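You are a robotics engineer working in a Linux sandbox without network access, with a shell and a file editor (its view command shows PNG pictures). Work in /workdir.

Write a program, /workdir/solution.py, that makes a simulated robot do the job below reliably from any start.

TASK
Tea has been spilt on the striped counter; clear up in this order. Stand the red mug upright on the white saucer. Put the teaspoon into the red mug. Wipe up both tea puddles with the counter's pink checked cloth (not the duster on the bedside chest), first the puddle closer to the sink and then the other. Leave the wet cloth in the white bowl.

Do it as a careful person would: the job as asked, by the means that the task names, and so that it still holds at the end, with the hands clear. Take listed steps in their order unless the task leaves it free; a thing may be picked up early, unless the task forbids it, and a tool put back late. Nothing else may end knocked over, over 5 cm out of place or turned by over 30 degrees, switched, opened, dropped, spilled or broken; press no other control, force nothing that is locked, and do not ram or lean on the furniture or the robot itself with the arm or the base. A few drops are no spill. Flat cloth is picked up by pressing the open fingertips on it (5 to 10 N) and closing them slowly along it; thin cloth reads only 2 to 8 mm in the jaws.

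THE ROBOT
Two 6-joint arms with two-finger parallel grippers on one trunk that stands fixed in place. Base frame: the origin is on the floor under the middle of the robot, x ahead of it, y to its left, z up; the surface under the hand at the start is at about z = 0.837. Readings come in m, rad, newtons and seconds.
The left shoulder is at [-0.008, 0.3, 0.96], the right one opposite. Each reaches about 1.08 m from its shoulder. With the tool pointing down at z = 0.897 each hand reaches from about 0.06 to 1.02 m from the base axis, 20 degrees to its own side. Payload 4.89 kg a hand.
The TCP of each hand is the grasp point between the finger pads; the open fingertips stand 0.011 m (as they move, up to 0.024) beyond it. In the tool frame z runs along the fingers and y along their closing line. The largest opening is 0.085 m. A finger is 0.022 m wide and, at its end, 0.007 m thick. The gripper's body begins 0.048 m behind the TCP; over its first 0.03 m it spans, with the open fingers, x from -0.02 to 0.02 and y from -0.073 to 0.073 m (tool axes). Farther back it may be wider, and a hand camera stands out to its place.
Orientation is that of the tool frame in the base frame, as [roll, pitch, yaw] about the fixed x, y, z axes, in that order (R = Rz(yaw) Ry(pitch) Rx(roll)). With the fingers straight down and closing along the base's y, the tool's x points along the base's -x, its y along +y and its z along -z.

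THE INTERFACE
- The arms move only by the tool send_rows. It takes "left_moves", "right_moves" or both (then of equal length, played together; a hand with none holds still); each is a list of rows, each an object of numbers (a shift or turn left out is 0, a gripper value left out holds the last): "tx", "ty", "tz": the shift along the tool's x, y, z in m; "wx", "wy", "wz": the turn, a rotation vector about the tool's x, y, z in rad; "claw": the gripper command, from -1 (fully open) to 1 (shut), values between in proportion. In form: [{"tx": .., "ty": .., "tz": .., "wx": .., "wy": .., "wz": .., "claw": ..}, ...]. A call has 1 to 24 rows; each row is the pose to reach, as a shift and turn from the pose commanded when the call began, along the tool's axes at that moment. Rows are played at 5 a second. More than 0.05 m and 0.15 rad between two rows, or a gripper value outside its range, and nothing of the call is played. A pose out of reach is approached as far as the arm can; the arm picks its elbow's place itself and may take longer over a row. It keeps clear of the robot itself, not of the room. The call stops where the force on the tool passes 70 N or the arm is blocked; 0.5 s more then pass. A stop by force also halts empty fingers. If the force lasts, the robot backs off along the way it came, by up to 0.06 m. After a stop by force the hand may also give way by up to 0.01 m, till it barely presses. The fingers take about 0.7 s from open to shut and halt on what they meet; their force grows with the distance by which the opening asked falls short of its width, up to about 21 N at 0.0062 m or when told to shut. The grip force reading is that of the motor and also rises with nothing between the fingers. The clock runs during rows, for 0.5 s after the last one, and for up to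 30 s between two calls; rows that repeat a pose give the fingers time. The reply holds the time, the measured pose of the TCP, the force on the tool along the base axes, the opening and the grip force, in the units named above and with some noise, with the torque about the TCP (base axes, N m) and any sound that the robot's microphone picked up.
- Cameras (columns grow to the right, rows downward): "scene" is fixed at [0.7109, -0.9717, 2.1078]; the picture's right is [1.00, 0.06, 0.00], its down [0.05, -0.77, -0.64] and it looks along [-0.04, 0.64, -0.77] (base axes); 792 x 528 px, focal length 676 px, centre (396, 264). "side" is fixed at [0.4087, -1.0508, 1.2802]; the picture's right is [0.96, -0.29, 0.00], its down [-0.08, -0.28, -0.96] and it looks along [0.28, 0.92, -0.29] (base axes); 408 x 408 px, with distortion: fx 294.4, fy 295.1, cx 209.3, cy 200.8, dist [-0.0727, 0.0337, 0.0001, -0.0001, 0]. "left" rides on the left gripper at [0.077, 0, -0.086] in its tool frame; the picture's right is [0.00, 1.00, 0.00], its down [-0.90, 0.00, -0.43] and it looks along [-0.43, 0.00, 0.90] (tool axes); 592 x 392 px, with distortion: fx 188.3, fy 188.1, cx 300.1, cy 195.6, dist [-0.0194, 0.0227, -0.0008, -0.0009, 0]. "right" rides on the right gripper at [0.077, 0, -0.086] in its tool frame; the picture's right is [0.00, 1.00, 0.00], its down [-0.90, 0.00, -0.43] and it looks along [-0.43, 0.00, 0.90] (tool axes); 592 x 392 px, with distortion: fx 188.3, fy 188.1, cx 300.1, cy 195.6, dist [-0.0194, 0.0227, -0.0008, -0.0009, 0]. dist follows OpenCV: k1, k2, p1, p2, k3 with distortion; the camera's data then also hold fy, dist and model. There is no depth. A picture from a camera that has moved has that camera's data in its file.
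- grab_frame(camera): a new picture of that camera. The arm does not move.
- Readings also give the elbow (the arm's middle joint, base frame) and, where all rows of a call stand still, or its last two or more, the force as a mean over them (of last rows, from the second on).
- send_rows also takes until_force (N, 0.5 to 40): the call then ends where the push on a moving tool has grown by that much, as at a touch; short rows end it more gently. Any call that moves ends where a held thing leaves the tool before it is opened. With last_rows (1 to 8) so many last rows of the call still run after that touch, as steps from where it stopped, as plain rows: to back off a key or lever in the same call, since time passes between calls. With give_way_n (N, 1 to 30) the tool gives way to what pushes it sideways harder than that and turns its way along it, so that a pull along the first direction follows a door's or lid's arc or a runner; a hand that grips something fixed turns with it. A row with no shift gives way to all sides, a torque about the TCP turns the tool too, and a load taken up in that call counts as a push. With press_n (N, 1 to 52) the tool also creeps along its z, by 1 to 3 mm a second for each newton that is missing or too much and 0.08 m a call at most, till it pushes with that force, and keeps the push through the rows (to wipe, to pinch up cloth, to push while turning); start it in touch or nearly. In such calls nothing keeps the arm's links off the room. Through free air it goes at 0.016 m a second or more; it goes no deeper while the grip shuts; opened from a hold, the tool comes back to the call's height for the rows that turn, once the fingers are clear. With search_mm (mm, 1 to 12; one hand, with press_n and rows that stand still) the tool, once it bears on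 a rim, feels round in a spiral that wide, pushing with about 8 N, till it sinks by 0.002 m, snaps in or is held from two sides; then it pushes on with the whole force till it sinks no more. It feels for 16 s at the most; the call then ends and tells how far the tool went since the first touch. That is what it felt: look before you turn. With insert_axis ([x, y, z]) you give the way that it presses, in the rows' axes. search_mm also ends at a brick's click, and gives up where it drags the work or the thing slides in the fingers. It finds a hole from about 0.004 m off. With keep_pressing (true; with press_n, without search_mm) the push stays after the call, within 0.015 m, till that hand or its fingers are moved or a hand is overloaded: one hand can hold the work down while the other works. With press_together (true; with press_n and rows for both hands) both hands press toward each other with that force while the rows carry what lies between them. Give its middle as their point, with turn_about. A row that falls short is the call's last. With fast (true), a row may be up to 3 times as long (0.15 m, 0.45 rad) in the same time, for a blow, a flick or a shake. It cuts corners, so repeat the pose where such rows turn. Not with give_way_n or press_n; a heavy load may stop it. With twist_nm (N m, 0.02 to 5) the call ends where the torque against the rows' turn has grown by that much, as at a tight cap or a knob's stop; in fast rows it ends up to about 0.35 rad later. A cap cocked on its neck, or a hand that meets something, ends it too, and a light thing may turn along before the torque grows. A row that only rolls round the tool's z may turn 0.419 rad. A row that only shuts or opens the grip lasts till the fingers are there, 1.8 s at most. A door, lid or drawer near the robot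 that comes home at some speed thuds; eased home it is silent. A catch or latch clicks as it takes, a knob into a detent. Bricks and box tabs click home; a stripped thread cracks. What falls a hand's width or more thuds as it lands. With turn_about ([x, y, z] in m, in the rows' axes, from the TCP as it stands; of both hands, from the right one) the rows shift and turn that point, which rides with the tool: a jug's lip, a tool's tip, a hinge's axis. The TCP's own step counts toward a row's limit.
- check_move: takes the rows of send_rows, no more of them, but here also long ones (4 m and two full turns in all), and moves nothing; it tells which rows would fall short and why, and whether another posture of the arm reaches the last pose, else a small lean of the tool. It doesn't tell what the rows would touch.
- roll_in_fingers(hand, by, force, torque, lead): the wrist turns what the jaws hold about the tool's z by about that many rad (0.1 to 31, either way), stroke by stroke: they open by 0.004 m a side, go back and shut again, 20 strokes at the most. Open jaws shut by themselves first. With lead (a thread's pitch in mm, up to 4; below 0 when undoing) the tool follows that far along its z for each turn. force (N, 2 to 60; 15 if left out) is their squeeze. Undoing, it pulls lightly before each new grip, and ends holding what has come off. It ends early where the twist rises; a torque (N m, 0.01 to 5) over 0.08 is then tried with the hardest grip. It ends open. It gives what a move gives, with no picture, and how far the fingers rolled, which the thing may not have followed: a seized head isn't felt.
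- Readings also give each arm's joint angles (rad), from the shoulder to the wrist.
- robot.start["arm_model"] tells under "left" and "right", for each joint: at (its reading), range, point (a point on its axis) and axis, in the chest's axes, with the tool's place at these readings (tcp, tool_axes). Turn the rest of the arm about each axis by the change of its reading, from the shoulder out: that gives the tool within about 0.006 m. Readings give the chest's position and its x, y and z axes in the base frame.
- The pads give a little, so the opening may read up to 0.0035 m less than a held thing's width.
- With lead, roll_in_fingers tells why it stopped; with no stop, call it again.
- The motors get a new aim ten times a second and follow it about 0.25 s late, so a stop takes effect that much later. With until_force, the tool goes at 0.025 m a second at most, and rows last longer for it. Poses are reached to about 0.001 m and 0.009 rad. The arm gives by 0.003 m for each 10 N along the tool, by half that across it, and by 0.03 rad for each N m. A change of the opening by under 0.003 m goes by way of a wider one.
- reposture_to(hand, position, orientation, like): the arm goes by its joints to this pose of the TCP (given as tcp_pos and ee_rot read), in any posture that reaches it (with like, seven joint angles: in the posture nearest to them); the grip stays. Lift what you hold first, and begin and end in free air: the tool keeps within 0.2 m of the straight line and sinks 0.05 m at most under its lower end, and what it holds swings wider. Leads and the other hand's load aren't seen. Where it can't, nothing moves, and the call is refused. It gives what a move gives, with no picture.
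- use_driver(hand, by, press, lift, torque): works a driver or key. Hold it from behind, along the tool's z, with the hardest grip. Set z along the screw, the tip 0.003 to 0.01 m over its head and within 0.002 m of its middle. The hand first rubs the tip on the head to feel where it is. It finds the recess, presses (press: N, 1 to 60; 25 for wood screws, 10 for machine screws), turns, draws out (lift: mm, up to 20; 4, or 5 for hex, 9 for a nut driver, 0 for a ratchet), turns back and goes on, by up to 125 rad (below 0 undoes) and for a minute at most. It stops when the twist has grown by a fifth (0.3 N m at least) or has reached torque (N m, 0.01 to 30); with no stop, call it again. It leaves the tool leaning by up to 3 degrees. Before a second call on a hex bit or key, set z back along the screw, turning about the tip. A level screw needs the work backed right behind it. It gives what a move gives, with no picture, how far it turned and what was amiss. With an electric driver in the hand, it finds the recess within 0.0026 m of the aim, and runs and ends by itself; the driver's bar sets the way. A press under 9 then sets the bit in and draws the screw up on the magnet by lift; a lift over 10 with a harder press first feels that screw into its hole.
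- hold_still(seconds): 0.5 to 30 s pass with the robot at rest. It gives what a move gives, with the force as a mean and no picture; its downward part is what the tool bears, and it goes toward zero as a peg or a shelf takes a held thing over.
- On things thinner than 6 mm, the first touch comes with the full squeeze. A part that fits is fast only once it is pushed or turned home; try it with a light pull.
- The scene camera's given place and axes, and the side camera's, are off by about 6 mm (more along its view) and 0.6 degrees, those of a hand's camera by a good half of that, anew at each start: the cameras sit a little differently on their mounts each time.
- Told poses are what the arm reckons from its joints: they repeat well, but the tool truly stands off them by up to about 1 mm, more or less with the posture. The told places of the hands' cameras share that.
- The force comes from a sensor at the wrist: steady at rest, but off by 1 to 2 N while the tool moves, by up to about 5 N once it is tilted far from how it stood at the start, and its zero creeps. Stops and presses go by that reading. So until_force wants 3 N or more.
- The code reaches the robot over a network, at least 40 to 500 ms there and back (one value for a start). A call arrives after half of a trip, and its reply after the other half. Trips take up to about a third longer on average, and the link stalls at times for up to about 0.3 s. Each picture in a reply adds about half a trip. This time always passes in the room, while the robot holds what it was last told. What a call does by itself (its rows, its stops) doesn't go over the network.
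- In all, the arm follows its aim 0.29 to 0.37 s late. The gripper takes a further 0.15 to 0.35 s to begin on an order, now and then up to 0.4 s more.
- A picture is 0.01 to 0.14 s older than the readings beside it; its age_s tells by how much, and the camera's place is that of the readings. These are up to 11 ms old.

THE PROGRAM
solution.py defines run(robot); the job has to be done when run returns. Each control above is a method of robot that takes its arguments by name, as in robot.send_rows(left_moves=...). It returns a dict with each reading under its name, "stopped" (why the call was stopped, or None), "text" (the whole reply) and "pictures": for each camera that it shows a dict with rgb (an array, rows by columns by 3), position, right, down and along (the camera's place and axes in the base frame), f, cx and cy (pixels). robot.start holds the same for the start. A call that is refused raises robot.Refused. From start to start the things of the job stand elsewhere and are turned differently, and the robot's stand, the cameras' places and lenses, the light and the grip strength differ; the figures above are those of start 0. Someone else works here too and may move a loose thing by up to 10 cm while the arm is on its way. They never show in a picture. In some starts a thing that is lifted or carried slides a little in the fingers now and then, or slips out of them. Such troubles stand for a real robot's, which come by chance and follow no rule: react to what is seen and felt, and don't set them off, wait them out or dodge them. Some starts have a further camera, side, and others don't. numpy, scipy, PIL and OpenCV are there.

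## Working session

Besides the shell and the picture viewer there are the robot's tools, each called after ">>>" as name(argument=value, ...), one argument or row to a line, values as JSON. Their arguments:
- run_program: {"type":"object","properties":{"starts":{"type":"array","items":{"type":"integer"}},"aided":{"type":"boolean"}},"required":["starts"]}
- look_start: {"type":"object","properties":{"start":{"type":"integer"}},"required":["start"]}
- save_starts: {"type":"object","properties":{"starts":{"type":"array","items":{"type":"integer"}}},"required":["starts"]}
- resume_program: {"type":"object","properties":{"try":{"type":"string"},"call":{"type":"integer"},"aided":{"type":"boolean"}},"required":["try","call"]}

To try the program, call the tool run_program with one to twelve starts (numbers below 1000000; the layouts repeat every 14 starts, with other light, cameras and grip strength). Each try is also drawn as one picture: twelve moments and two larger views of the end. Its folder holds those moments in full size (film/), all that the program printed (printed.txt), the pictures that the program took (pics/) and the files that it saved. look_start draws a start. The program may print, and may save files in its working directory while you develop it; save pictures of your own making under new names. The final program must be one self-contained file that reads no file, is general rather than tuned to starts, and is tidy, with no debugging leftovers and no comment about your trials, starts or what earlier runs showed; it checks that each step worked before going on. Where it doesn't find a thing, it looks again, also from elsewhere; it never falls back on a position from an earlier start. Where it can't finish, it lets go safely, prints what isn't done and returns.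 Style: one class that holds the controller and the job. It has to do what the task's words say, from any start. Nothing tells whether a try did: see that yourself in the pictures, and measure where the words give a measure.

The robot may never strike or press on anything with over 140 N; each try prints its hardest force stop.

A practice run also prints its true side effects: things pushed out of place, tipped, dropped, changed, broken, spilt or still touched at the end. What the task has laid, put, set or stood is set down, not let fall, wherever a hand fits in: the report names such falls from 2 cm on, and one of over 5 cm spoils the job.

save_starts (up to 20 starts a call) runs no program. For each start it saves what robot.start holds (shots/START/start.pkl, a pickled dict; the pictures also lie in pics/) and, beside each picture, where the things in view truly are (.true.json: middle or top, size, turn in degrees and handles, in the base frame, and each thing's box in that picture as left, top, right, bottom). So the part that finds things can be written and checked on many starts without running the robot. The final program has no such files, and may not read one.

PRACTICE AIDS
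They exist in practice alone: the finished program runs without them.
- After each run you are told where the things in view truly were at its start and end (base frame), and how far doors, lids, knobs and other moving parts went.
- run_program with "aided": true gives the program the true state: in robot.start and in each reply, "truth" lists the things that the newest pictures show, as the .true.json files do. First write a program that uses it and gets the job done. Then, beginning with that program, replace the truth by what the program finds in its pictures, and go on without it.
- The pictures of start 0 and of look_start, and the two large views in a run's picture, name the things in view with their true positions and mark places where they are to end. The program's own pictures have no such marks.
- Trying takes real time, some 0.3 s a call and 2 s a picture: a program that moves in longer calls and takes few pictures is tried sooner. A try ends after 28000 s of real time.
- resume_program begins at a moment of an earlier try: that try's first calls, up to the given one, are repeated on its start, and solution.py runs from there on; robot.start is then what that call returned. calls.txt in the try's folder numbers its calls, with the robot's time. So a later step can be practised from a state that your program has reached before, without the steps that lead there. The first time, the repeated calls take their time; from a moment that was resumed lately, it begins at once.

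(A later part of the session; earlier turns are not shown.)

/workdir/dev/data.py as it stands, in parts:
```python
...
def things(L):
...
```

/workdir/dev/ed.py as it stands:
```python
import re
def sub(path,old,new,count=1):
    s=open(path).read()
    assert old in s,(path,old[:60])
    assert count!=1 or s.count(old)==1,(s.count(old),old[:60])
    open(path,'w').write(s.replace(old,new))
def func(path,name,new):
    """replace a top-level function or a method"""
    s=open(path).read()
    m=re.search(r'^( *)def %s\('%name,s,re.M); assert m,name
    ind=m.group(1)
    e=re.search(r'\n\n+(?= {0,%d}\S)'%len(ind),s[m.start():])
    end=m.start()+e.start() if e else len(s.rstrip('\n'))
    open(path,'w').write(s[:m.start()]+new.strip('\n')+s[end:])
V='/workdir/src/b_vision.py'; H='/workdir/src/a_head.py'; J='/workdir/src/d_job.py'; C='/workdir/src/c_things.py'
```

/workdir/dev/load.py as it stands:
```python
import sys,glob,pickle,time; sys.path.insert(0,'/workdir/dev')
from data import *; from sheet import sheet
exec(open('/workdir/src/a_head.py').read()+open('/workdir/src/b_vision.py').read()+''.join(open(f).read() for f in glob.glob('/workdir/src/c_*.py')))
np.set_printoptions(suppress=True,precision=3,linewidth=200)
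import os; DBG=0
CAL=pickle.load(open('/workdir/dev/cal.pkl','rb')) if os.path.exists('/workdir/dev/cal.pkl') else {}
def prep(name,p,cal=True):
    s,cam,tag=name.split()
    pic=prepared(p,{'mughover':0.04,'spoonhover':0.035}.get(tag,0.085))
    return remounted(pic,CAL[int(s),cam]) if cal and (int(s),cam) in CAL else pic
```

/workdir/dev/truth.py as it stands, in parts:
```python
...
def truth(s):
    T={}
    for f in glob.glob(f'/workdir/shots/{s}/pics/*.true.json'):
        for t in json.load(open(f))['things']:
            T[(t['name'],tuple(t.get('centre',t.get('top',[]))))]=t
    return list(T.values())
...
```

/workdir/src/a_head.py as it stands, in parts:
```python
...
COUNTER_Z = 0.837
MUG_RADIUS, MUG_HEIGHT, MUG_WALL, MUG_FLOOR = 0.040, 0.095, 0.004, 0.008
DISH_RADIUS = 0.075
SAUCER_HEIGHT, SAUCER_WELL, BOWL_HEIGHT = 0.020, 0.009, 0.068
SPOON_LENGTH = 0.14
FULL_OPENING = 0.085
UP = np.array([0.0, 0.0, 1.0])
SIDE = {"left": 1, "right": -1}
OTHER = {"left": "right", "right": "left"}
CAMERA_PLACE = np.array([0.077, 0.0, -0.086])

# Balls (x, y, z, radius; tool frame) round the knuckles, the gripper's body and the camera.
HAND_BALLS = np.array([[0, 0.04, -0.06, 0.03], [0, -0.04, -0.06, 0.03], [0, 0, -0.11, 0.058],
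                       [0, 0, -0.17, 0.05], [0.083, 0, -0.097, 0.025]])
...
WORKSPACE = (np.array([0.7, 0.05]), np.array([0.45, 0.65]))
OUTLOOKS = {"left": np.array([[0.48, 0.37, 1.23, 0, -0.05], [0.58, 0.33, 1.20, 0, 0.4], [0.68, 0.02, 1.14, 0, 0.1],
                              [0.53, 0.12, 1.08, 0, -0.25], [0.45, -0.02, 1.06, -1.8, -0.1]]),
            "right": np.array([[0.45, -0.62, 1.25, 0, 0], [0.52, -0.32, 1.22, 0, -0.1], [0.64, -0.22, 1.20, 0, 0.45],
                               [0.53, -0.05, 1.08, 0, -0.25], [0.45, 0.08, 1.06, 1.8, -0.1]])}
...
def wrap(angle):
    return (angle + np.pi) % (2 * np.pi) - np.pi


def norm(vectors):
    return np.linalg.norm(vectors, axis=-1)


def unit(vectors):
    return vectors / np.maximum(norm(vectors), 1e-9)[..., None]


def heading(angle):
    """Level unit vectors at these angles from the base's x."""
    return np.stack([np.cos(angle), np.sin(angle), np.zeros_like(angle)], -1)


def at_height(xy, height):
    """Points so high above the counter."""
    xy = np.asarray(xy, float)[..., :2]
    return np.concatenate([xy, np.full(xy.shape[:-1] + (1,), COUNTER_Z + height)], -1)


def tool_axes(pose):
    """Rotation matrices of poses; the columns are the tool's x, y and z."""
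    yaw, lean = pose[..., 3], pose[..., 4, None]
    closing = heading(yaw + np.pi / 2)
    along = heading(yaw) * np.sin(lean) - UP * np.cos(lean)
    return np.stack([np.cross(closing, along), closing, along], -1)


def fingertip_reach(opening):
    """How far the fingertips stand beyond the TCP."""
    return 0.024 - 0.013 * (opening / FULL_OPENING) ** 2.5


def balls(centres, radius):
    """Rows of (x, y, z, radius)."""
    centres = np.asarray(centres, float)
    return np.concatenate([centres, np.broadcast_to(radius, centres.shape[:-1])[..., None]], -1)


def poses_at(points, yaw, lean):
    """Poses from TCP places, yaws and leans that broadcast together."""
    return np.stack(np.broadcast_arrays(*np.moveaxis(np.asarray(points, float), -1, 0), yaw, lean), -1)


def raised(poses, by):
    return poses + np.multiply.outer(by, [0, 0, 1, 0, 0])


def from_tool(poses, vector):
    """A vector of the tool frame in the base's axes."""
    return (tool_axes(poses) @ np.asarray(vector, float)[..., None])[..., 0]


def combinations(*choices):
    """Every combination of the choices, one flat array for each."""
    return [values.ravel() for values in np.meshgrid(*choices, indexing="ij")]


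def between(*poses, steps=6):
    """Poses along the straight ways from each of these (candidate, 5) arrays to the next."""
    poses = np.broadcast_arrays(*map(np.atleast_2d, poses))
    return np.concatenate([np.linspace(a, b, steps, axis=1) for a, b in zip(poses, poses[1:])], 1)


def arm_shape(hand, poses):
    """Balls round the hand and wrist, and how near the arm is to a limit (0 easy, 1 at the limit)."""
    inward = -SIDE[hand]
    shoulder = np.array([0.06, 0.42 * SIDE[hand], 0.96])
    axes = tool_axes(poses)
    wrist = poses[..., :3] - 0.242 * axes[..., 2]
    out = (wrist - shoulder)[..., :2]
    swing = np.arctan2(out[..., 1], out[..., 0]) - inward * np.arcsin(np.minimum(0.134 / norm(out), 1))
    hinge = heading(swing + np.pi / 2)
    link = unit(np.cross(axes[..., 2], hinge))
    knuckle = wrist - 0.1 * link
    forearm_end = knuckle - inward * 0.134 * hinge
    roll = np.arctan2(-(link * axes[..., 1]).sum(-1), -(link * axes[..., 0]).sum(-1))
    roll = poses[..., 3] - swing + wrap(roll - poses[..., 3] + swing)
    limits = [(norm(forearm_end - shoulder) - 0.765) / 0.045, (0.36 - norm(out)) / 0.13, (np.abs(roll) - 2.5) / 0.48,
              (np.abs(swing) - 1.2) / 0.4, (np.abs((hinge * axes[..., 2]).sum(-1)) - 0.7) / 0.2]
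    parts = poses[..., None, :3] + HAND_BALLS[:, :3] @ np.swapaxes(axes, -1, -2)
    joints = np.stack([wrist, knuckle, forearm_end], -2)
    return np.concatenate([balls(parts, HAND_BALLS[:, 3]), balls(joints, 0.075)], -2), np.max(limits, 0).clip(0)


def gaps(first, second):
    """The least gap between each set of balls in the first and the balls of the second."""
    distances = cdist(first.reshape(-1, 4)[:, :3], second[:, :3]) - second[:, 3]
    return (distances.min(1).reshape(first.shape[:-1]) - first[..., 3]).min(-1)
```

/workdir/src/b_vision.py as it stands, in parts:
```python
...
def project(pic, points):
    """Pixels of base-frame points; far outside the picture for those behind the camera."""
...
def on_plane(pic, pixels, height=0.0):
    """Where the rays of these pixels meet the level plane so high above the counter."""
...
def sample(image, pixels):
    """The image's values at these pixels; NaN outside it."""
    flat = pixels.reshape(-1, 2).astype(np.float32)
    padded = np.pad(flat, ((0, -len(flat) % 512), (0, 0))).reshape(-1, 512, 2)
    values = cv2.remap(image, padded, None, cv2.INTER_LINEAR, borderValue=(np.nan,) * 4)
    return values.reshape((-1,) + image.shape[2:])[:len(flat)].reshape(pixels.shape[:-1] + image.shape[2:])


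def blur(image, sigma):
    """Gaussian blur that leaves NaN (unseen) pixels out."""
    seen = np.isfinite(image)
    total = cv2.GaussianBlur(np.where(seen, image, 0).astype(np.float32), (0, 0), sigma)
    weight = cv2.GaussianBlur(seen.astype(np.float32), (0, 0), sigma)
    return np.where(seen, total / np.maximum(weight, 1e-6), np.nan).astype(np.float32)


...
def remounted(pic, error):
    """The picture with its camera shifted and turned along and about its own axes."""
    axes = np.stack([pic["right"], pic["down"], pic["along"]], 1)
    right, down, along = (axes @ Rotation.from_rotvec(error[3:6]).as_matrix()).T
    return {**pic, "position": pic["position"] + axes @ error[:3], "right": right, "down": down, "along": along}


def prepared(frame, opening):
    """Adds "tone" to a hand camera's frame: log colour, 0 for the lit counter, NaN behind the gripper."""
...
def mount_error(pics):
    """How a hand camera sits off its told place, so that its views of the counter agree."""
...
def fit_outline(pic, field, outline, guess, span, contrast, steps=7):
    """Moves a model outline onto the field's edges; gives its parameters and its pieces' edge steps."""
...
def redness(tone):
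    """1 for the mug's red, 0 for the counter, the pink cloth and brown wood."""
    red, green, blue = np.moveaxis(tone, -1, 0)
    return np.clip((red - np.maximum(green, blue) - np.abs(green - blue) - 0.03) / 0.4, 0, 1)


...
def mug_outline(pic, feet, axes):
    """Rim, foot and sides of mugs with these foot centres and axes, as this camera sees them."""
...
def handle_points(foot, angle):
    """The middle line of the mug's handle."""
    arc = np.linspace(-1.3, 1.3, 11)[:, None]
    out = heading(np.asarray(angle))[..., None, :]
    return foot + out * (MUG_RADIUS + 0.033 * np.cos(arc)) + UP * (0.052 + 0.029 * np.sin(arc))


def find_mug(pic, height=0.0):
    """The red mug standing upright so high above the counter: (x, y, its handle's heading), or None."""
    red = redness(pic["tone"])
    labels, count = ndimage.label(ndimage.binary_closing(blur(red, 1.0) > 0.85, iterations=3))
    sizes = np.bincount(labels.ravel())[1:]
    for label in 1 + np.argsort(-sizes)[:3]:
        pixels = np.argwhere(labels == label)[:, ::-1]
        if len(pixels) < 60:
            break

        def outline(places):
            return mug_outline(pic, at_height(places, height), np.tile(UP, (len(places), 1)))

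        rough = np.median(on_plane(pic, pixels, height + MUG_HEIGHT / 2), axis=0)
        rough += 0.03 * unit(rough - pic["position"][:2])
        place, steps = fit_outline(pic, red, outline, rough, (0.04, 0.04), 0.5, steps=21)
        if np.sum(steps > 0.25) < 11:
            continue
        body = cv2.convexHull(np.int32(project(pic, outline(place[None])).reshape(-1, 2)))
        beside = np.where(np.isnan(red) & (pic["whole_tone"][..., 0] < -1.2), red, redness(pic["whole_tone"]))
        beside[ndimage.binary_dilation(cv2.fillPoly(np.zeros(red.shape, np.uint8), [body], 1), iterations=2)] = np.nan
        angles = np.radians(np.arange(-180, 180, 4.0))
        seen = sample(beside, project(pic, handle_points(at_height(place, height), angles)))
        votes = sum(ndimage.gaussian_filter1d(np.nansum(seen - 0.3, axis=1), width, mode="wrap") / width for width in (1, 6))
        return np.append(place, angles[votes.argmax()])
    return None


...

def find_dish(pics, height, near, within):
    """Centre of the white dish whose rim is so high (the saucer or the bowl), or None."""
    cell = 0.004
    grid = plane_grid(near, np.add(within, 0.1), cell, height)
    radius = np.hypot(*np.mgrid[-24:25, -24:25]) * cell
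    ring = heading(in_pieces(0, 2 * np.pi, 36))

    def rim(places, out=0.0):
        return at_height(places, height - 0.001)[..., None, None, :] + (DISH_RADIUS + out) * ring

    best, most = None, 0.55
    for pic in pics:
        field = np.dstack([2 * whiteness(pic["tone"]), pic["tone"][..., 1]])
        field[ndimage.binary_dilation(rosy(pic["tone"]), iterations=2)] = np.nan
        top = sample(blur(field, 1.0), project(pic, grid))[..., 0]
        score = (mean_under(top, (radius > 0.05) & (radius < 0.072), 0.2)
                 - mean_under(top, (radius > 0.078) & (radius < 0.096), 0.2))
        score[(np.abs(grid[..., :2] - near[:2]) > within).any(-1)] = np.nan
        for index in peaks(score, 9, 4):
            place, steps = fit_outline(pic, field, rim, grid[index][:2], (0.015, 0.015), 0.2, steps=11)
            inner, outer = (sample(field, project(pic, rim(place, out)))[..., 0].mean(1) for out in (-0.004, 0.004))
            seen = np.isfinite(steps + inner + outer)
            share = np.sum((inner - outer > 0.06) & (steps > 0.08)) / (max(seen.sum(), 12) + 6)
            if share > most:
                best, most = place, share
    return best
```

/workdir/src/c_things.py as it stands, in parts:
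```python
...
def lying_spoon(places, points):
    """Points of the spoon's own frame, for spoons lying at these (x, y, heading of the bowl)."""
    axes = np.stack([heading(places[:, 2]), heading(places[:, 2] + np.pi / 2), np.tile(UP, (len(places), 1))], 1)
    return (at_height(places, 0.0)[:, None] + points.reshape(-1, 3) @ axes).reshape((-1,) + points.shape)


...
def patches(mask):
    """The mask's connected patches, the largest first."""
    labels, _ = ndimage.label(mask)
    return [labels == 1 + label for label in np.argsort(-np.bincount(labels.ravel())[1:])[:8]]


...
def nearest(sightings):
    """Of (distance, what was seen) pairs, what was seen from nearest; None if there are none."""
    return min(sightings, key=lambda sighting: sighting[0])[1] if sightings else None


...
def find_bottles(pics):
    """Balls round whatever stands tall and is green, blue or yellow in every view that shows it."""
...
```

```bash
cd /workdir; cat > src/d_job.py <<'E'
# ---------------------------------------------------------------------------------- the job

class TeaCleanup:
    """The arms' controller and the job.  A step that goes wrong raises RuntimeError and is tried again."""

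    def __init__(self, robot):
        self.robot = robot
        self.state = robot.start
        self.mount = {}
        self.seen = {}
        self.bottles = np.zeros((0, 4))
        self.load = {hand: np.zeros((0, 4)) for hand in SIDE}
        self.taken_at = {}

    # ------------------------------------------------------------------------------ moving

    def pose(self, hand):
        axes = Rotation.from_euler("xyz", self.state[f"{hand}_ee_rot"]).as_matrix()
        joints = self.state[f"{hand}_joint angles"]
        wound = SIDE[hand] * (joints[6] - joints[0])
        yaw = wound + wrap(np.arctan2(-axes[0, 1], axes[1, 1]) - wound)
        return poses_at(self.state[f"{hand}_tcp_pos"], yaw, np.arctan2(-axes[2, 0], -axes[2, 2]))

    def opening(self, hand):
        return max(self.state[f"{hand}_opening"], 0.0)

    def play(self, hand, poses, opening=None, **options):
        """Sends the hand through the poses, a row each.  True if it stopped at the touch asked for."""
        for first in range(0, len(poses), 24):
            part = slice(first, first + 24)
            axes = Rotation.from_euler("xyz", self.state[f"{hand}_ee_rot"]).as_matrix()
            columns = [(poses[part, :3] - self.state[f"{hand}_tcp_pos"]) @ axes,
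                       Rotation.from_matrix(axes.T @ tool_axes(poses[part])).as_rotvec()]
            if opening is not None:
                columns.append(1 - 2 * np.broadcast_to(opening, len(poses))[part] / FULL_OPENING)
            rows = [dict(zip(("tx", "ty", "tz", "wx", "wy", "wz", "claw"), row))
                    for row in np.column_stack(columns).tolist()]
            self.state = self.robot.send_rows(**{f"{hand}_moves": rows}, **options)
            if self.state["stopped"]:
                require("as much as was asked" in self.state["stopped"], self.state["stopped"])
                return True
        return False

    def move(self, hand, *goals, speed=0.23, wait=0, **options):
        """Goes in straight lines through the goals and waits there for so many rows."""
        poses = [self.pose(hand)]
        for goal in goals:
            way = goal - poses[-1]
            rows = int(np.ceil(max(norm(way[:3]) / (0.2 * speed), norm(way[3:]) / 0.13)))
            poses.extend(np.linspace(poses[-1], goal, rows + 1)[1:])
        return self.play(hand, np.array(poses[1:] + poses[-1:] * wait or poses), **options)

    def touch(self, hand, goal, force):
        """Creeps towards the goal.  True if something was met on the way."""
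        return self.move(hand, goal, speed=0.04, until_force=force)

    def grip(self, hand, opening):
        self.move(hand, opening=opening, wait=4)

    def obstacles(self, hand, ignore=()):
        """Balls round the other hand and round what is known to stand on the counter."""
        found = [self.bottles, arm_shape(OTHER[hand], self.pose(OTHER[hand]))[0],
                 placed(self.pose(OTHER[hand]), FINGER_BALLS)]
        ring = heading(np.radians(np.arange(0, 360, 20)))
        for name, radius, height, thickness in (("saucer", 0.064, 0.008, 0.012), ("bowl", 0.063, 0.056, 0.012),
                                                ("bowl", 0.04, 0.025, 0.025), ("mug", 0.035, 0.05, 0.038),
                                                ("mug", 0.03, 0.11, 0.03)):
            if name in self.seen and name not in ignore:
                found.append(balls(at_height(self.seen[name], height) + radius * ring, thickness))
        return np.concatenate(found)

    def strain(self, hand, ways, ignore=(), carried=np.zeros((0, 4))):
        """For each way (a run of poses): 0 if easy, 1 or more if beyond the arm or into something."""
        shape, limits = arm_shape(hand, ways)
        shape = np.concatenate([shape, placed(ways, carried)], -2)
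        room = gaps(shape, self.obstacles(hand, ignore))
        return np.maximum(limits, 1 - room / 0.04).max(1)

    def travel(self, hand, goal, lowest=1.0, ignore=(), **options):
        """Goes to the goal, rising as far as needed to pass over what stands in between."""
        self.rest(OTHER[hand])
        heights = np.arange(lowest, 1.2, 0.02)
        start, end = (raised(pose, np.maximum(heights - pose[2], 0)) for pose in (self.pose(hand), goal))
        carried = np.concatenate([FINGER_BALLS, self.load[hand]])
        best = np.argmin(self.strain(hand, between(start, end, steps=20), ignore, carried) ** 2 + 3 * heights)
        self.move(hand, start[best], end[best], goal, **options)

    def rest(self, hand):
        """Takes the hand up and out of the way."""
        pose, home = self.pose(hand), OUTLOOKS[hand][0]
        if norm(pose - home) > 0.05:
            self.move(hand, raised(pose, max(1.06 - pose[2], 0)), raised((pose + home) / 2, 0.03), home,
                      opening=FULL_OPENING)

    def take(self, hand, pose, load):
        """Notes that the hand has taken these balls up at this pose."""
        self.taken_at[hand] = pose
        self.load[hand] = balls((load[:, :3] - pose[:3]) @ tool_axes(pose), load[:, 3])

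    def holds(self, hand):
        return len(self.load[hand]) > 0 and self.opening(hand) > 0.0008

    def release(self, hand, opening, rise=0.07):
        self.move(hand, opening=np.linspace(min(self.opening(hand), opening), opening, 4), wait=4)
        self.load[hand] = np.zeros((0, 4))
        self.move(hand, raised(self.pose(hand), rise), speed=0.1)

    def put_back(self, hand):
        """Sets what the hand holds down where it took it, and leaves the hand open above the counter."""
        if self.holds(hand):
            self.travel(hand, raised(self.taken_at[hand], 0.03), lowest=0.9, speed=0.15)
            self.touch(hand, self.taken_at[hand], 3)
        self.release(hand, max(self.opening(hand), 0.04), np.clip(1.05 - self.pose(hand)[2], 0, 0.1))

    # ------------------------------------------------------------------------------ looking

    def look(self, hand):
        frame = self.robot.grab_frame(camera=hand)["pictures"][hand]
        return remounted(prepared(frame, self.opening(hand)), self.mount.get(hand, np.zeros(6)))

    def find(self, name, pics, near, within):
        """Looks for the thing in the pictures and notes where it is.  True if they show it."""
        finders = {"mug": lambda *where: find_mug(*where, self.seen.get("saucer")),
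                   "saucer": lambda *where: find_dish(*where, SAUCER_HEIGHT),
                   "bowl": lambda *where: find_dish(*where, BOWL_HEIGHT),
                   "spoon": find_spoon, "cloth": find_cloth, "sink": find_sink, "puddles": find_puddles}
        found = finders[name](pics, near, within)
        if found is not None:
            self.seen[name] = found
        return found is not None

    def survey(self, *names):
        """Looks over the whole counter with each empty hand; the first time, this also sets its camera right."""
        pics = []
        for hand in [hand for hand in SIDE if not self.holds(OTHER[hand])]:
            views = []
            for pose in OUTLOOKS[hand]:
                self.travel(hand, pose, wait=1, opening=None if self.holds(hand) else FULL_OPENING)
                views.append(self.look(hand))
            if hand not in self.mount:
                self.mount[hand] = mount_error(views)
                views = [remounted(view, self.mount[hand]) for view in views]
                self.bottles = np.concatenate([self.bottles, find_bottles(views)])
            pics += views
        return all([self.find(name, pics, *WORKSPACE) for name in names])

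    def view(self, hand, target, slant=0.3, distance=0.27, turn=0.0):
        """A close picture of the point, from as nearly this slant and this yaw as the arm finds easy."""
        yaw, lean = combinations(np.arange(-1.6, 1.7, 0.2), slant - 0.25 + np.arange(0, 0.8, 0.05))
        sight = tool_axes(poses_at(target, yaw, lean + 0.25))[..., 2]
        poses = poses_at(target - distance * sight, yaw, lean)
        poses[:, :3] -= from_tool(poses, CAMERA_PLACE)
        best = easiest(self.strain(hand, poses[:, None]), lean + 0.3 * np.abs(yaw - turn), "a view")
        self.travel(hand, poses[best], wait=1, opening=FULL_OPENING)
        return self.look(hand)

    def middle(self, name):
        return np.atleast_2d(self.seen[name])[:, :2].mean(0)

    def locate(self, hand, name):
        """Where the thing is now: looks closely where it was, from another side, then everywhere."""
        height, slant = {"mug": (0.05, 0.45), "bowl": (0.05, 0.3)}.get(name, (0.0, 0.3))
        for everywhere in (False, True):
            if self.survey(name) if everywhere else name in self.seen:
                for turn in (0.0, -SIDE[hand]):
                    expected = self.middle(name)
                    pic = self.view(hand, at_height(expected, height), slant, turn=turn)
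                    if self.find(name, [pic], expected, 0.14) and norm(self.middle(name) - expected) < 0.03:
                        return self.seen[name]
        raise RuntimeError(f"the {name} is not to be seen")

    # ------------------------------------------------------------------------------ the mug

    def mug_grasp(self, hand, mug, saucer):
        """A pinch on the mug's rim, clear of its handle, and the yaw at which to set it on the saucer."""
        yaws = np.arange(-1.8, 1.9, 0.2)
        yaw, side, lean, end_yaw = combinations(yaws, (-1, 1), np.arange(0, 1.0, 0.1), yaws)

        def pinch(foot, turned):
            rim = foot + MUG_HEIGHT * UP + (MUG_RADIUS - MUG_WALL / 2) * heading(turned + side * np.pi / 2)
            poses = poses_at(rim - 0.015 * np.cos(lean)[:, None] * UP, turned, lean)
            poses[:, :3] -= from_tool(poses, [0, 0, 0.009])
            return poses

        grasps, ends = pinch(at_height(mug, 0.0), yaw), pinch(at_height(saucer, SAUCER_WELL), end_yaw)
        ways = np.concatenate([raised(grasps, 0.06)[:, None], between(grasps, ends, steps=8)], 1)
        from_handle = np.abs(wrap(yaw + side * np.pi / 2 - mug[2]))
        cost = 2 * lean + 0.2 * np.abs(yaw) + 0.1 * np.abs(end_yaw - yaw) + 8 * np.maximum(1.3 - from_handle, 0) ** 2
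        best = easiest(self.strain(hand, ways, ("mug", "saucer")), cost, "the mug")
        return grasps[best], end_yaw[best]

    def take_mug(self, hand, saucer):
        """Lifts the mug by its rim; gives the yaw at which to set it down."""
        for _ in range(3):
            mug = self.seen["mug"]
            grasp, end_yaw = self.mug_grasp(hand, mug, saucer)
            grasp = raised(grasp, mug[3])
            self.travel(hand, raised(grasp, 0.06), opening=0.04, wait=1, ignore=("mug",))
            require(self.find("mug", [self.look(hand)], mug[:2], 0.14), "the mug is no longer under the hand")
            if norm(self.seen["mug"][:2] - mug[:2]) < 0.008:
                break
        else:
            raise RuntimeError("the views of the mug do not agree")
        self.move(hand, raised(grasp, 0.04))
        require(not self.touch(hand, grasp, 4), "a finger met the mug's rim")
        self.move(hand, opening=np.linspace(0.035, -0.015, 8).clip(0), wait=8)
        self.take(hand, self.pose(hand), balls(at_height([mug], mug[3]), 0.0))
        require(self.holds(hand) and self.opening(hand) < 0.02, "the fingers did not close on the mug's wall")
        self.move(hand, raised(grasp, 0.035), speed=0.06)
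        return end_yaw

    def mug_onto_saucer(self):
        hand = "right"
        saucer = self.locate(hand, "saucer")
        if norm(self.locate(hand, "mug")[:2] - saucer) < 0.012:
            return
        end_yaw = self.take_mug(hand, saucer)
        for _ in range(3):
            pose = poses_at(at_height(saucer, SAUCER_WELL), end_yaw, self.taken_at[hand][4])
            pose[:3] -= from_tool(pose, self.load[hand][0, :3])
            self.move(hand, raised(pose, 0.026), speed=0.14, wait=1)
            if not self.find("saucer", [self.look(hand)], saucer, 0.13) or norm(self.seen["saucer"] - saucer) < 0.006:
                break
            saucer = self.seen["saucer"]
        require(self.holds(hand), "the mug has slipped out")
        require(self.touch(hand, raised(pose, -0.006), 3), "the saucer is not under the mug")
        self.release(hand, 0.04)
        pic = self.view(hand, at_height(saucer, 0.05), 0.45, turn=end_yaw)
        require(self.find("saucer", [pic], saucer, 0.05) and self.find("mug", [pic], saucer, 0.05)
                and norm(self.middle("mug") - self.middle("saucer")) < 0.012, "the mug is not seen on the saucer")

    # ------------------------------------------------------------------------------ the spoon

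    def spoon_plan(self, hand, spoon, mug):
        """Cost, grasp and last pose for lifting the spoon by its handle and tipping it bowl down into the mug."""
        yaw, lean, pitch, end_yaw = combinations(spoon[2] + np.pi * np.arange(-2, 3), np.arange(0.2, 0.75, 0.1),
                                                 (1.1, 1.25), np.arange(-3.6, 3.7, 0.2))
        way = np.sign(np.cos(yaw - spoon[2]))
        handle, tip = lying_spoon(spoon[None], np.array([[-0.036, 0, 0], [SPOON_LENGTH / 2, 0, 0.009]]))[0]
        grasps = poses_at(handle, yaw, way * lean)
        grasps[:, :3] -= from_tool(grasps, np.outer(way, [0.011, 0, 0]) + [0, 0, fingertip_reach(0.0)])
        floor = at_height(mug, SAUCER_WELL + MUG_FLOOR) + 0.014 * way[:, None] * heading(end_yaw)
        ends = poses_at(floor, end_yaw, way * (lean - pitch))
        ends[:, :3] -= from_tool(ends, ((tip - grasps[:, :3])[:, None] @ tool_axes(grasps))[:, 0])
        strain = np.maximum(self.strain(hand, between(grasps, raised(grasps, 0.15), steps=4)),
                            self.strain(hand, between(ends, raised(ends, 0.11), steps=2), ("mug",)))
        cost = np.abs(lean - 0.6) - 2 * pitch + 0.5 * (way > 0) + 0.1 * np.abs(end_yaw - yaw) + 2 * strain ** 2
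        best = np.argmin(np.where(strain < 1, cost, np.inf))
        return (cost[best] if strain[best] < 1 else np.inf), grasps[best], ends[best]

    def take_spoon(self):
        """Lifts the spoon; gives the hand that has it and that hand's pose for leaving it in the mug."""
        spoon = self.locate("right" if self.seen.get("spoon", (0, 0))[1] < 0.2 else "left", "spoon")
        plans = {hand: self.spoon_plan(hand, spoon, self.seen["mug"]) for hand in SIDE}
        hand = min(SIDE, key=lambda hand: plans[hand][0] + norm(self.pose(hand)[:2] - spoon[:2]))
        for _ in range(3):
            cost, grasp, end = self.spoon_plan(hand, spoon, self.seen["mug"])
            require(np.isfinite(cost), "the spoon is out of reach")
            over = poses_at(at_height(spoon, 0.075) + 0.04 * heading(grasp[3]), grasp[3], -0.3)
            self.travel(hand, over, lowest=over[2], opening=0.035, wait=1)
            require(self.find("spoon", [self.look(hand)], spoon[:2], 0.11), "the spoon is no longer under the hand")
            spoon, expected = self.seen["spoon"], spoon
            if norm(spoon[:2] - expected[:2]) < 0.015 and abs(wrap(spoon[2] - expected[2])) < 0.2:
                break
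        else:
            raise RuntimeError("the views of the spoon do not agree")
        shift = np.append(spoon[:2] - expected[:2], (0, 0, 0))
        self.move(hand, raised(grasp + shift, 0.03), raised(grasp + shift, 0.015), speed=0.12)
        require(self.touch(hand, raised(grasp + shift, -0.008), 3), "the fingers did not reach the counter")
        self.move(hand, raised(self.pose(hand), 0.002))
        self.move(hand, opening=np.linspace(0.03, -0.015, 7).clip(0), wait=7)
        length = np.outer(np.linspace(0.5, -0.5, 6), [SPOON_LENGTH, 0, 0]) + 0.009 * UP
        self.take(hand, self.pose(hand), balls(lying_spoon(spoon[None], length)[0], 0.014))
        self.move(hand, raised(self.pose(hand), 0.035), speed=0.06)
        require(self.holds(hand), "the spoon did not come up with the fingers")
        return hand, end

    def spoon_into_mug(self):
        hand, end = self.take_spoon()
        mug, pose = self.middle("mug"), self.pose(hand)
        self.look(hand)
        beside = poses_at(at_height(mug + 0.21 * unit(pose[:2] - mug), pose[2] - COUNTER_Z), end[3], pose[4])
        self.travel(hand, beside, lowest=pose[2], speed=0.15)
        along = unit(from_tool(end, self.load[hand][0, :3] - self.load[hand][-1, :3]) * [1, 1, 0])
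        above = raised(end, 0.11) - np.append(0.01 * along, (0, 0))
        self.move(hand, raised(beside, 1.04 - beside[2]), above, speed=0.15, wait=1)
        self.find("mug", [self.look(hand)], mug, 0.13)
        require(self.holds(hand), "the spoon has slipped out")
        self.touch(hand, raised(end, 0.002), 3)
        require(self.pose(hand)[2] < end[2] + 0.03, "the spoon met the mug's rim")
        self.look(hand)
        self.release(hand, 0.03)
        self.view(hand, at_height(mug, 0.06), 0.45, turn=end[3])
        self.view(hand, at_height(mug, 0.06), 0.0, turn=end[3])

    # ------------------------------------------------------------------------------ the whole job

    def attempt(self, what, step):
        for _ in range(4):
            try:
                step()
                return True
            except (RuntimeError, self.robot.Refused) as trouble:
                print(f"Trying to {what}: {trouble}")
                for hand in SIDE:
                    if self.pose(hand)[2] < 1.15:
                        self.put_back(hand)
        return False

    def run(self):
        steps = [("look over the counter", lambda: self.survey("saucer", "mug", "spoon", "bowl", "cloth", "sink", "puddles")),
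                 ("stand the mug on the saucer", self.mug_onto_saucer),
                 ("put the spoon into the mug", self.spoon_into_mug)]
        while steps and self.attempt(*steps[0]):
            steps.pop(0)
        for hand in SIDE:
            self.rest(hand)
        print("Not done: " + "; ".join(what for what, _ in steps) if steps else "All done.")


def run(robot):
    TeaCleanup(robot).run()
E
cd dev; python3 - <<'E'
from ed import *
sub(V,'def find_dish(pics, height, near, within):','def find_dish(pics, near, within, height):')
func(V,'find_mug','''
def handle_heading(pic, foot):
    """The side of the mug on which red shows beside its body."""
    red = redness(pic["whole_tone"])
    red[np.isnan(pic["tone"][..., 0]) & (pic["whole_tone"][..., 0] < -1.2)] = np.nan
    body = cv2.convexHull(np.int32(project(pic, mug_outline(pic, foot[None], UP[None])).reshape(-1, 2)))
    red[ndimage.binary_dilation(cv2.fillPoly(np.zeros(red.shape, np.uint8), [body], 1), iterations=2)] = np.nan
    angles = np.radians(np.arange(-180, 180, 4.0))
    votes = np.nansum(sample(red, project(pic, handle_points(foot, angles))) - 0.3, axis=1)
    return angles[sum(ndimage.gaussian_filter1d(votes, width, mode="wrap") / width for width in (1, 6)).argmax()]


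def find_mug(pics, near, within, saucer):
    """The upright red mug: (x, y, heading of its handle, height of its foot over the counter), or None."""
    sightings = []
    for pic in pics:
        red = redness(pic["tone"])
        for patch in patches(ndimage.binary_closing(blur(red, 1.0) > 0.85, iterations=3))[:3]:
            place = np.median(on_plane(pic, np.argwhere(patch)[:, ::-1], MUG_HEIGHT / 2), axis=0)
            place += 0.03 * unit(place - pic["position"][:2])
            if patch.sum() < 60 or (np.abs(place - near) > np.add(within, 0.05)).any():
                continue
            height = SAUCER_WELL if saucer is not None and norm(place - saucer) < DISH_RADIUS else 0.0
            place, steps = fit_outline(pic, red, lambda places: mug_outline(pic, at_height(places, height), UP[None]),
                                       place, (0.04, 0.04), 0.5, steps=21)
            if np.sum(steps > 0.25) >= 11:
                foot = at_height(place, height)
                sightings.append((norm(foot - pic["position"]) / np.sum(steps > 0.25),
                                  np.array([*place, handle_heading(pic, foot), height])))
    return nearest(sightings)
''')
s=open(H).read().rstrip('\n')+'''


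def require(condition, trouble):
    if not condition:
        raise RuntimeError(trouble)


def easiest(strain, cost, what):
    """Index of the cheapest choice that the arm can manage."""
    require(strain.min() < 1, f"{what} is out of reach")
    return np.argmin(np.where(strain < 1, cost + 2 * strain ** 2, np.inf))


'''
s=s.replace('''    parts = poses[..., None, :3] + HAND_BALLS[:, :3] @ np.swapaxes(axes, -1, -2)
''','').replace("balls(parts, HAND_BALLS[:, 3])","placed(poses, HAND_BALLS)")
s=s.replace('''def combinations(''','''def placed(poses, tool_balls):
    """Where balls that ride with the tool are at these poses."""
    return balls(poses[..., None, :3] + tool_balls[:, :3] @ np.swapaxes(tool_axes(poses), -1, -2), tool_balls[:, 3])


def combinations(''')
s=s.replace('''# Balls (x, y, z, radius; tool frame) round the knuckles, the gripper's body and the camera.
''','''# Balls (x, y, z, radius; tool frame) round the fingers, and round the knuckles, the body and the camera.
FINGER_BALLS = np.array([[0, 0.03, 0, 0.024], [0, -0.03, 0, 0.024]])
''')
open(H,'w').write(s)
E
cat > tail.py <<'E'


# ---- development logging
np.set_printoptions(suppress=True, precision=4, linewidth=200)
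def _wrap():
    import sys, time
    K = TeaCleanup
    play, find, look = K.play, K.find, K.look
    last = {}
    def note(s, st):
        for t in st.get("truth", []) or []:
            n = t["name"]
            if n in ("mug", "saucer", "teaspoon", "cereal bowl", "checked cloth") and not (n == "mug" and t["centre"][1] < -0.5 and t["centre"][0] < 0.5):
                v = (t["centre"], t.get("yaw"), t.get("tilt"))
                if n not in last or norm(np.subtract(v[0], last[n][0])) > 0.0015: print("      TRUE", n, *v)
                last[n] = v
    def p(s, hand, poses, opening=None, **kw):
        f = sys._getframe(1); names = []
        while f and f.f_code.co_name not in ("attempt", "run"): names.append(f.f_code.co_name); f = f.f_back
        try: return play(s, hand, poses, opening, **kw)
        finally:
            s.n = getattr(s, "n", 0) + (len(poses) + 23) // 24
            st = s.state
            print("#%d %.1f" % (s.n, st["clock"]), hand[0], "<".join(n for n in names[:3] if n != "move"), s.pose(hand), "err %.1f" % (1000 * norm(s.pose(hand)[:3] - poses[-1][:3])), "F", st[hand + "_force"], "T", st[hand + "_torque"], "o", st[hand + "_opening"], st[hand + "_grip_force"], kw or "", (st["stopped"] or "")[:150].replace("the force on the tool changed by as much as was asked", "touch"))
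    def f(s, name, pics, near, within):
        ok = find(s, name, pics, near, within); v = s.seen.get(name) if ok else None
        e = ""
        if ok and name == "puddles": v = [(q.mean(0), len(q)) for q in v]
        elif ok and name != "sink":
            t = last.get({"spoon": "teaspoon", "bowl": "cereal bowl", "cloth": "checked cloth"}.get(name, name))
            if t:
                c = np.array(t[0][:2]) - (0.018 * heading(np.radians(t[1]))[:2] if name == "mug" else 0)
                e = "ERR %s" % np.round(1000 * (s.middle(name) - c), 1)
                if name in ("mug", "spoon"): e += " %.0f deg" % np.degrees(wrap(v[2] - np.radians(t[1])))
            if name == "cloth": v = (v.mean(0), len(v))
        print("   find", name, v, e)
        return ok
    def l(s, hand):
        if not hasattr(s, "_g"):
            s._g = s.robot.grab_frame
        r = s._g(camera=hand); s.n = getattr(s, "n", 0) + 1
        print("#%d look" % s.n, hand); note(s, r)
        return remounted(prepared(r["pictures"][hand], s.opening(hand)), s.mount.get(hand, np.zeros(6)))
    def l2(s, hand):
        import pickle
        pic = l(s, hand)
        pickle.dump(dict(pic={k: v for k, v in pic.items() if "tone" not in k}, opening=s.opening(hand), pose=s.pose(hand), hand=hand, seen=dict(s.seen), load=s.load[hand], true=dict(last), mount=dict(s.mount), bottles=s.bottles,
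                         by=[sys._getframe(k).f_code.co_name for k in (1, 2, 3)]), open("p%03d.pkl" % s.n, "wb"))
        return pic
    K.play, K.find, K.look = p, f, l2
_wrap()
E
cat > build.sh <<'E'
#!/bin/bash
cd /workdir
cat src/a_head.py src/b_vision.py src/c_things.py src/d_job.py > solution.py
[ "$1" != final ] && cat dev/tail.py $1 >> solution.py
python3 -c "import ast;ast.parse(open('solution.py').read())" && wc -l solution.py
E
chmod +x build.sh; ./build.sh
cat > t_plan.py <<'E'
from load import *
exec(open('/workdir/src/d_job.py').read())
class R: pass
for s in range(14):
    r=R(); r.start=start(s); j=TeaCleanup(r); T=things(truth(s)); j.pose=lambda h:OUTLOOKS[h][0]
    j.seen=dict(saucer=T['saucer'],bowl=T['bowl'],mug=T['mug']); h=T.get('head',[0.49,-0.53])
    j.bottles=balls([[h[0]+dx,h[1],z] for dx in (-.04,0,.04) for z in (.95,1,1.04)],0.035)
    t=time.time(); g,e=j.mug_grasp('right',T['mug'],T['saucer']); j.seen['mug']=T['saucer']
    print(s,g,'%.1f'%e,'%.2f'%arm_shape('right',raised(g,.06))[1],'%.1fs'%(time.time()-t))
    for h in SIDE: c,g,e=j.spoon_plan(h,T['spoon'],T['saucer']); print('     ',h[0],'%.2f'%(c+2.5),g,e)
E
python3 t_plan.py
```

```text
948 solution.py
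0 [ 0.947 -0.452  0.926 -0.4    0.2  ] -0.4 0.20 0.9s
      l 0.09 [ 0.433 -0.014  0.863  0.89  -0.6  ] [ 0.518 -0.337  0.964  0.     0.65 ]
      r 0.01 [ 0.433 -0.014  0.863  0.89  -0.6  ] [ 0.516 -0.333  0.964  1.     0.65 ]
1 [ 0.872 -0.328  0.926 -0.     0.   ] -0.0 0.00 0.4s
      l 0.01 [ 0.474  0.119  0.863  0.314 -0.6  ] [ 0.39  -0.2    0.964  0.4    0.65 ]
      r 0.09 [ 0.474  0.119  0.863  0.314 -0.6  ] [ 0.39  -0.205  0.964 -0.6    0.65 ]
2 [ 0.791 -0.02   0.926  0.8    0.   ] 0.8 0.13 0.3s
      l 0.00 [ 0.498  0.209  0.863 -2.007 -0.6  ] [ 0.44  -0.174  0.964 -2.     0.65 ]
      r 0.71 [0.5   0.214 0.863 1.134 0.4  ] [ 0.441 -0.172  0.959  1.2   -0.85 ]
3 [ 1.04  -0.211  0.927 -0.     0.7  ] -0.0 0.27 0.3s
      l 0.61 [ 0.41   0.145  0.863 -0.157  0.6  ] [ 0.448 -0.128  0.964  0.    -0.65 ]
      r 0.06 [ 0.41   0.145  0.863  2.985 -0.6  ] [ 0.45  -0.125  0.964  2.4    0.65 ]
4 [ 0.968 -0.323  0.926 -0.2    0.3  ] -0.2 0.18 0.5s
      l 0.01 [ 0.374  0.028  0.863 -0.541 -0.6  ] [ 0.456 -0.207  0.964 -0.6    0.65 ]
      r 0.01 [ 0.374  0.028  0.863 -0.541 -0.6  ] [ 0.456 -0.207  0.964 -0.6    0.65 ]
5 [ 0.847 -0.248  0.926 -0.     0.   ] -0.0 0.00 0.4s
      l 0.11 [ 0.509 -0.072  0.863 -1.745 -0.5  ] [ 0.483 -0.309  0.962 -1.8    0.75 ]
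      r 0.43 [ 0.511 -0.065  0.863 -1.745 -0.2  ] [ 0.484 -0.308  0.954 -1.8    1.05 ]
6 [ 0.827 -0.124  0.926 -0.     0.   ] -0.0 0.00 0.4s
      l 0.07 [ 0.522 -0.133  0.863 -1.85  -0.6  ] [ 0.471 -0.373  0.964 -1.8    0.65 ]
      r 0.44 [ 0.525 -0.123  0.863 -1.85  -0.2  ] [ 0.471 -0.37   0.954 -2.     1.05 ]
7 [ 0.946 -0.367  0.926  0.2    0.2  ] 0.2 0.13 0.4s
      l 0.04 [ 0.478  0.073  0.863  0.419 -0.6  ] [ 0.582 -0.296  0.964  0.     0.65 ]
      r 0.00 [ 0.478  0.073  0.863  0.419 -0.6  ] [ 0.581 -0.294  0.964  0.4    0.65 ]
8 [ 0.936 -0.08   0.926  0.2    0.4  ] -0.0 0.19 0.5s
      l 0.07 [ 0.411  0.088  0.863  0.995 -0.6  ] [ 0.463 -0.295  0.964  0.4    0.65 ]
      r 0.04 [ 0.411  0.088  0.863  0.995 -0.6  ] [ 0.461 -0.293  0.964  1.2    0.65 ]
9 [ 0.838 -0.32   0.926 -0.     0.   ] -0.0 0.00 0.4s
      l 0.97 [ 0.412 -0.012  0.863 -2.583 -0.2  ] [ 0.42  -0.167  0.954 -2.6    1.05 ]
      r 1.47 [ 0.412 -0.012  0.863  0.559  0.2  ] [ 0.42  -0.167  0.954  0.6   -1.05 ]
10 [ 0.969 -0.425  0.926 -0.     0.3  ] -0.2 0.03 0.3s
      l 0.68 [ 0.365  0.038  0.863 -0.89   0.6  ] [ 0.471 -0.296  0.964  0.8   -0.65 ]
      r 0.03 [ 0.365  0.038  0.863  2.251 -0.6  ] [ 0.472 -0.289  0.964  2.     0.65 ]
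11 [ 0.818 -0.352  0.926 -0.     0.   ] -0.0 0.00 0.6s
      l 0.01 [ 0.511  0.092  0.863 -0.925 -0.6  ] [ 0.389 -0.307  0.964 -1.     0.65 ]
      r 0.03 [ 0.511  0.092  0.863 -0.925 -0.6  ] [ 0.388 -0.307  0.964 -1.2    0.65 ]
12 [ 0.749 -0.288  0.926 -0.     0.   ] -0.0 0.00 0.3s
      l 0.00 [ 0.507  0.053  0.863 -1.972 -0.6  ] [ 0.455 -0.237  0.964 -2.     0.65 ]
      r 0.49 [ 0.511  0.062  0.863 -1.972 -0.2  ] [ 0.457 -0.235  0.954 -1.6    1.05 ]
13 [ 0.694 -0.228  0.926 -0.     0.   ] -0.0 0.00 0.4s
      l 0.07 [ 0.424 -0.022  0.863 -3.142 -0.6  ] [ 0.486 -0.238  0.964 -2.4    0.65 ]
      r 0.09 [ 0.424 -0.022  0.863  3.142 -0.6  ] [ 0.486 -0.231  0.964  2.2    0.65 ]
```

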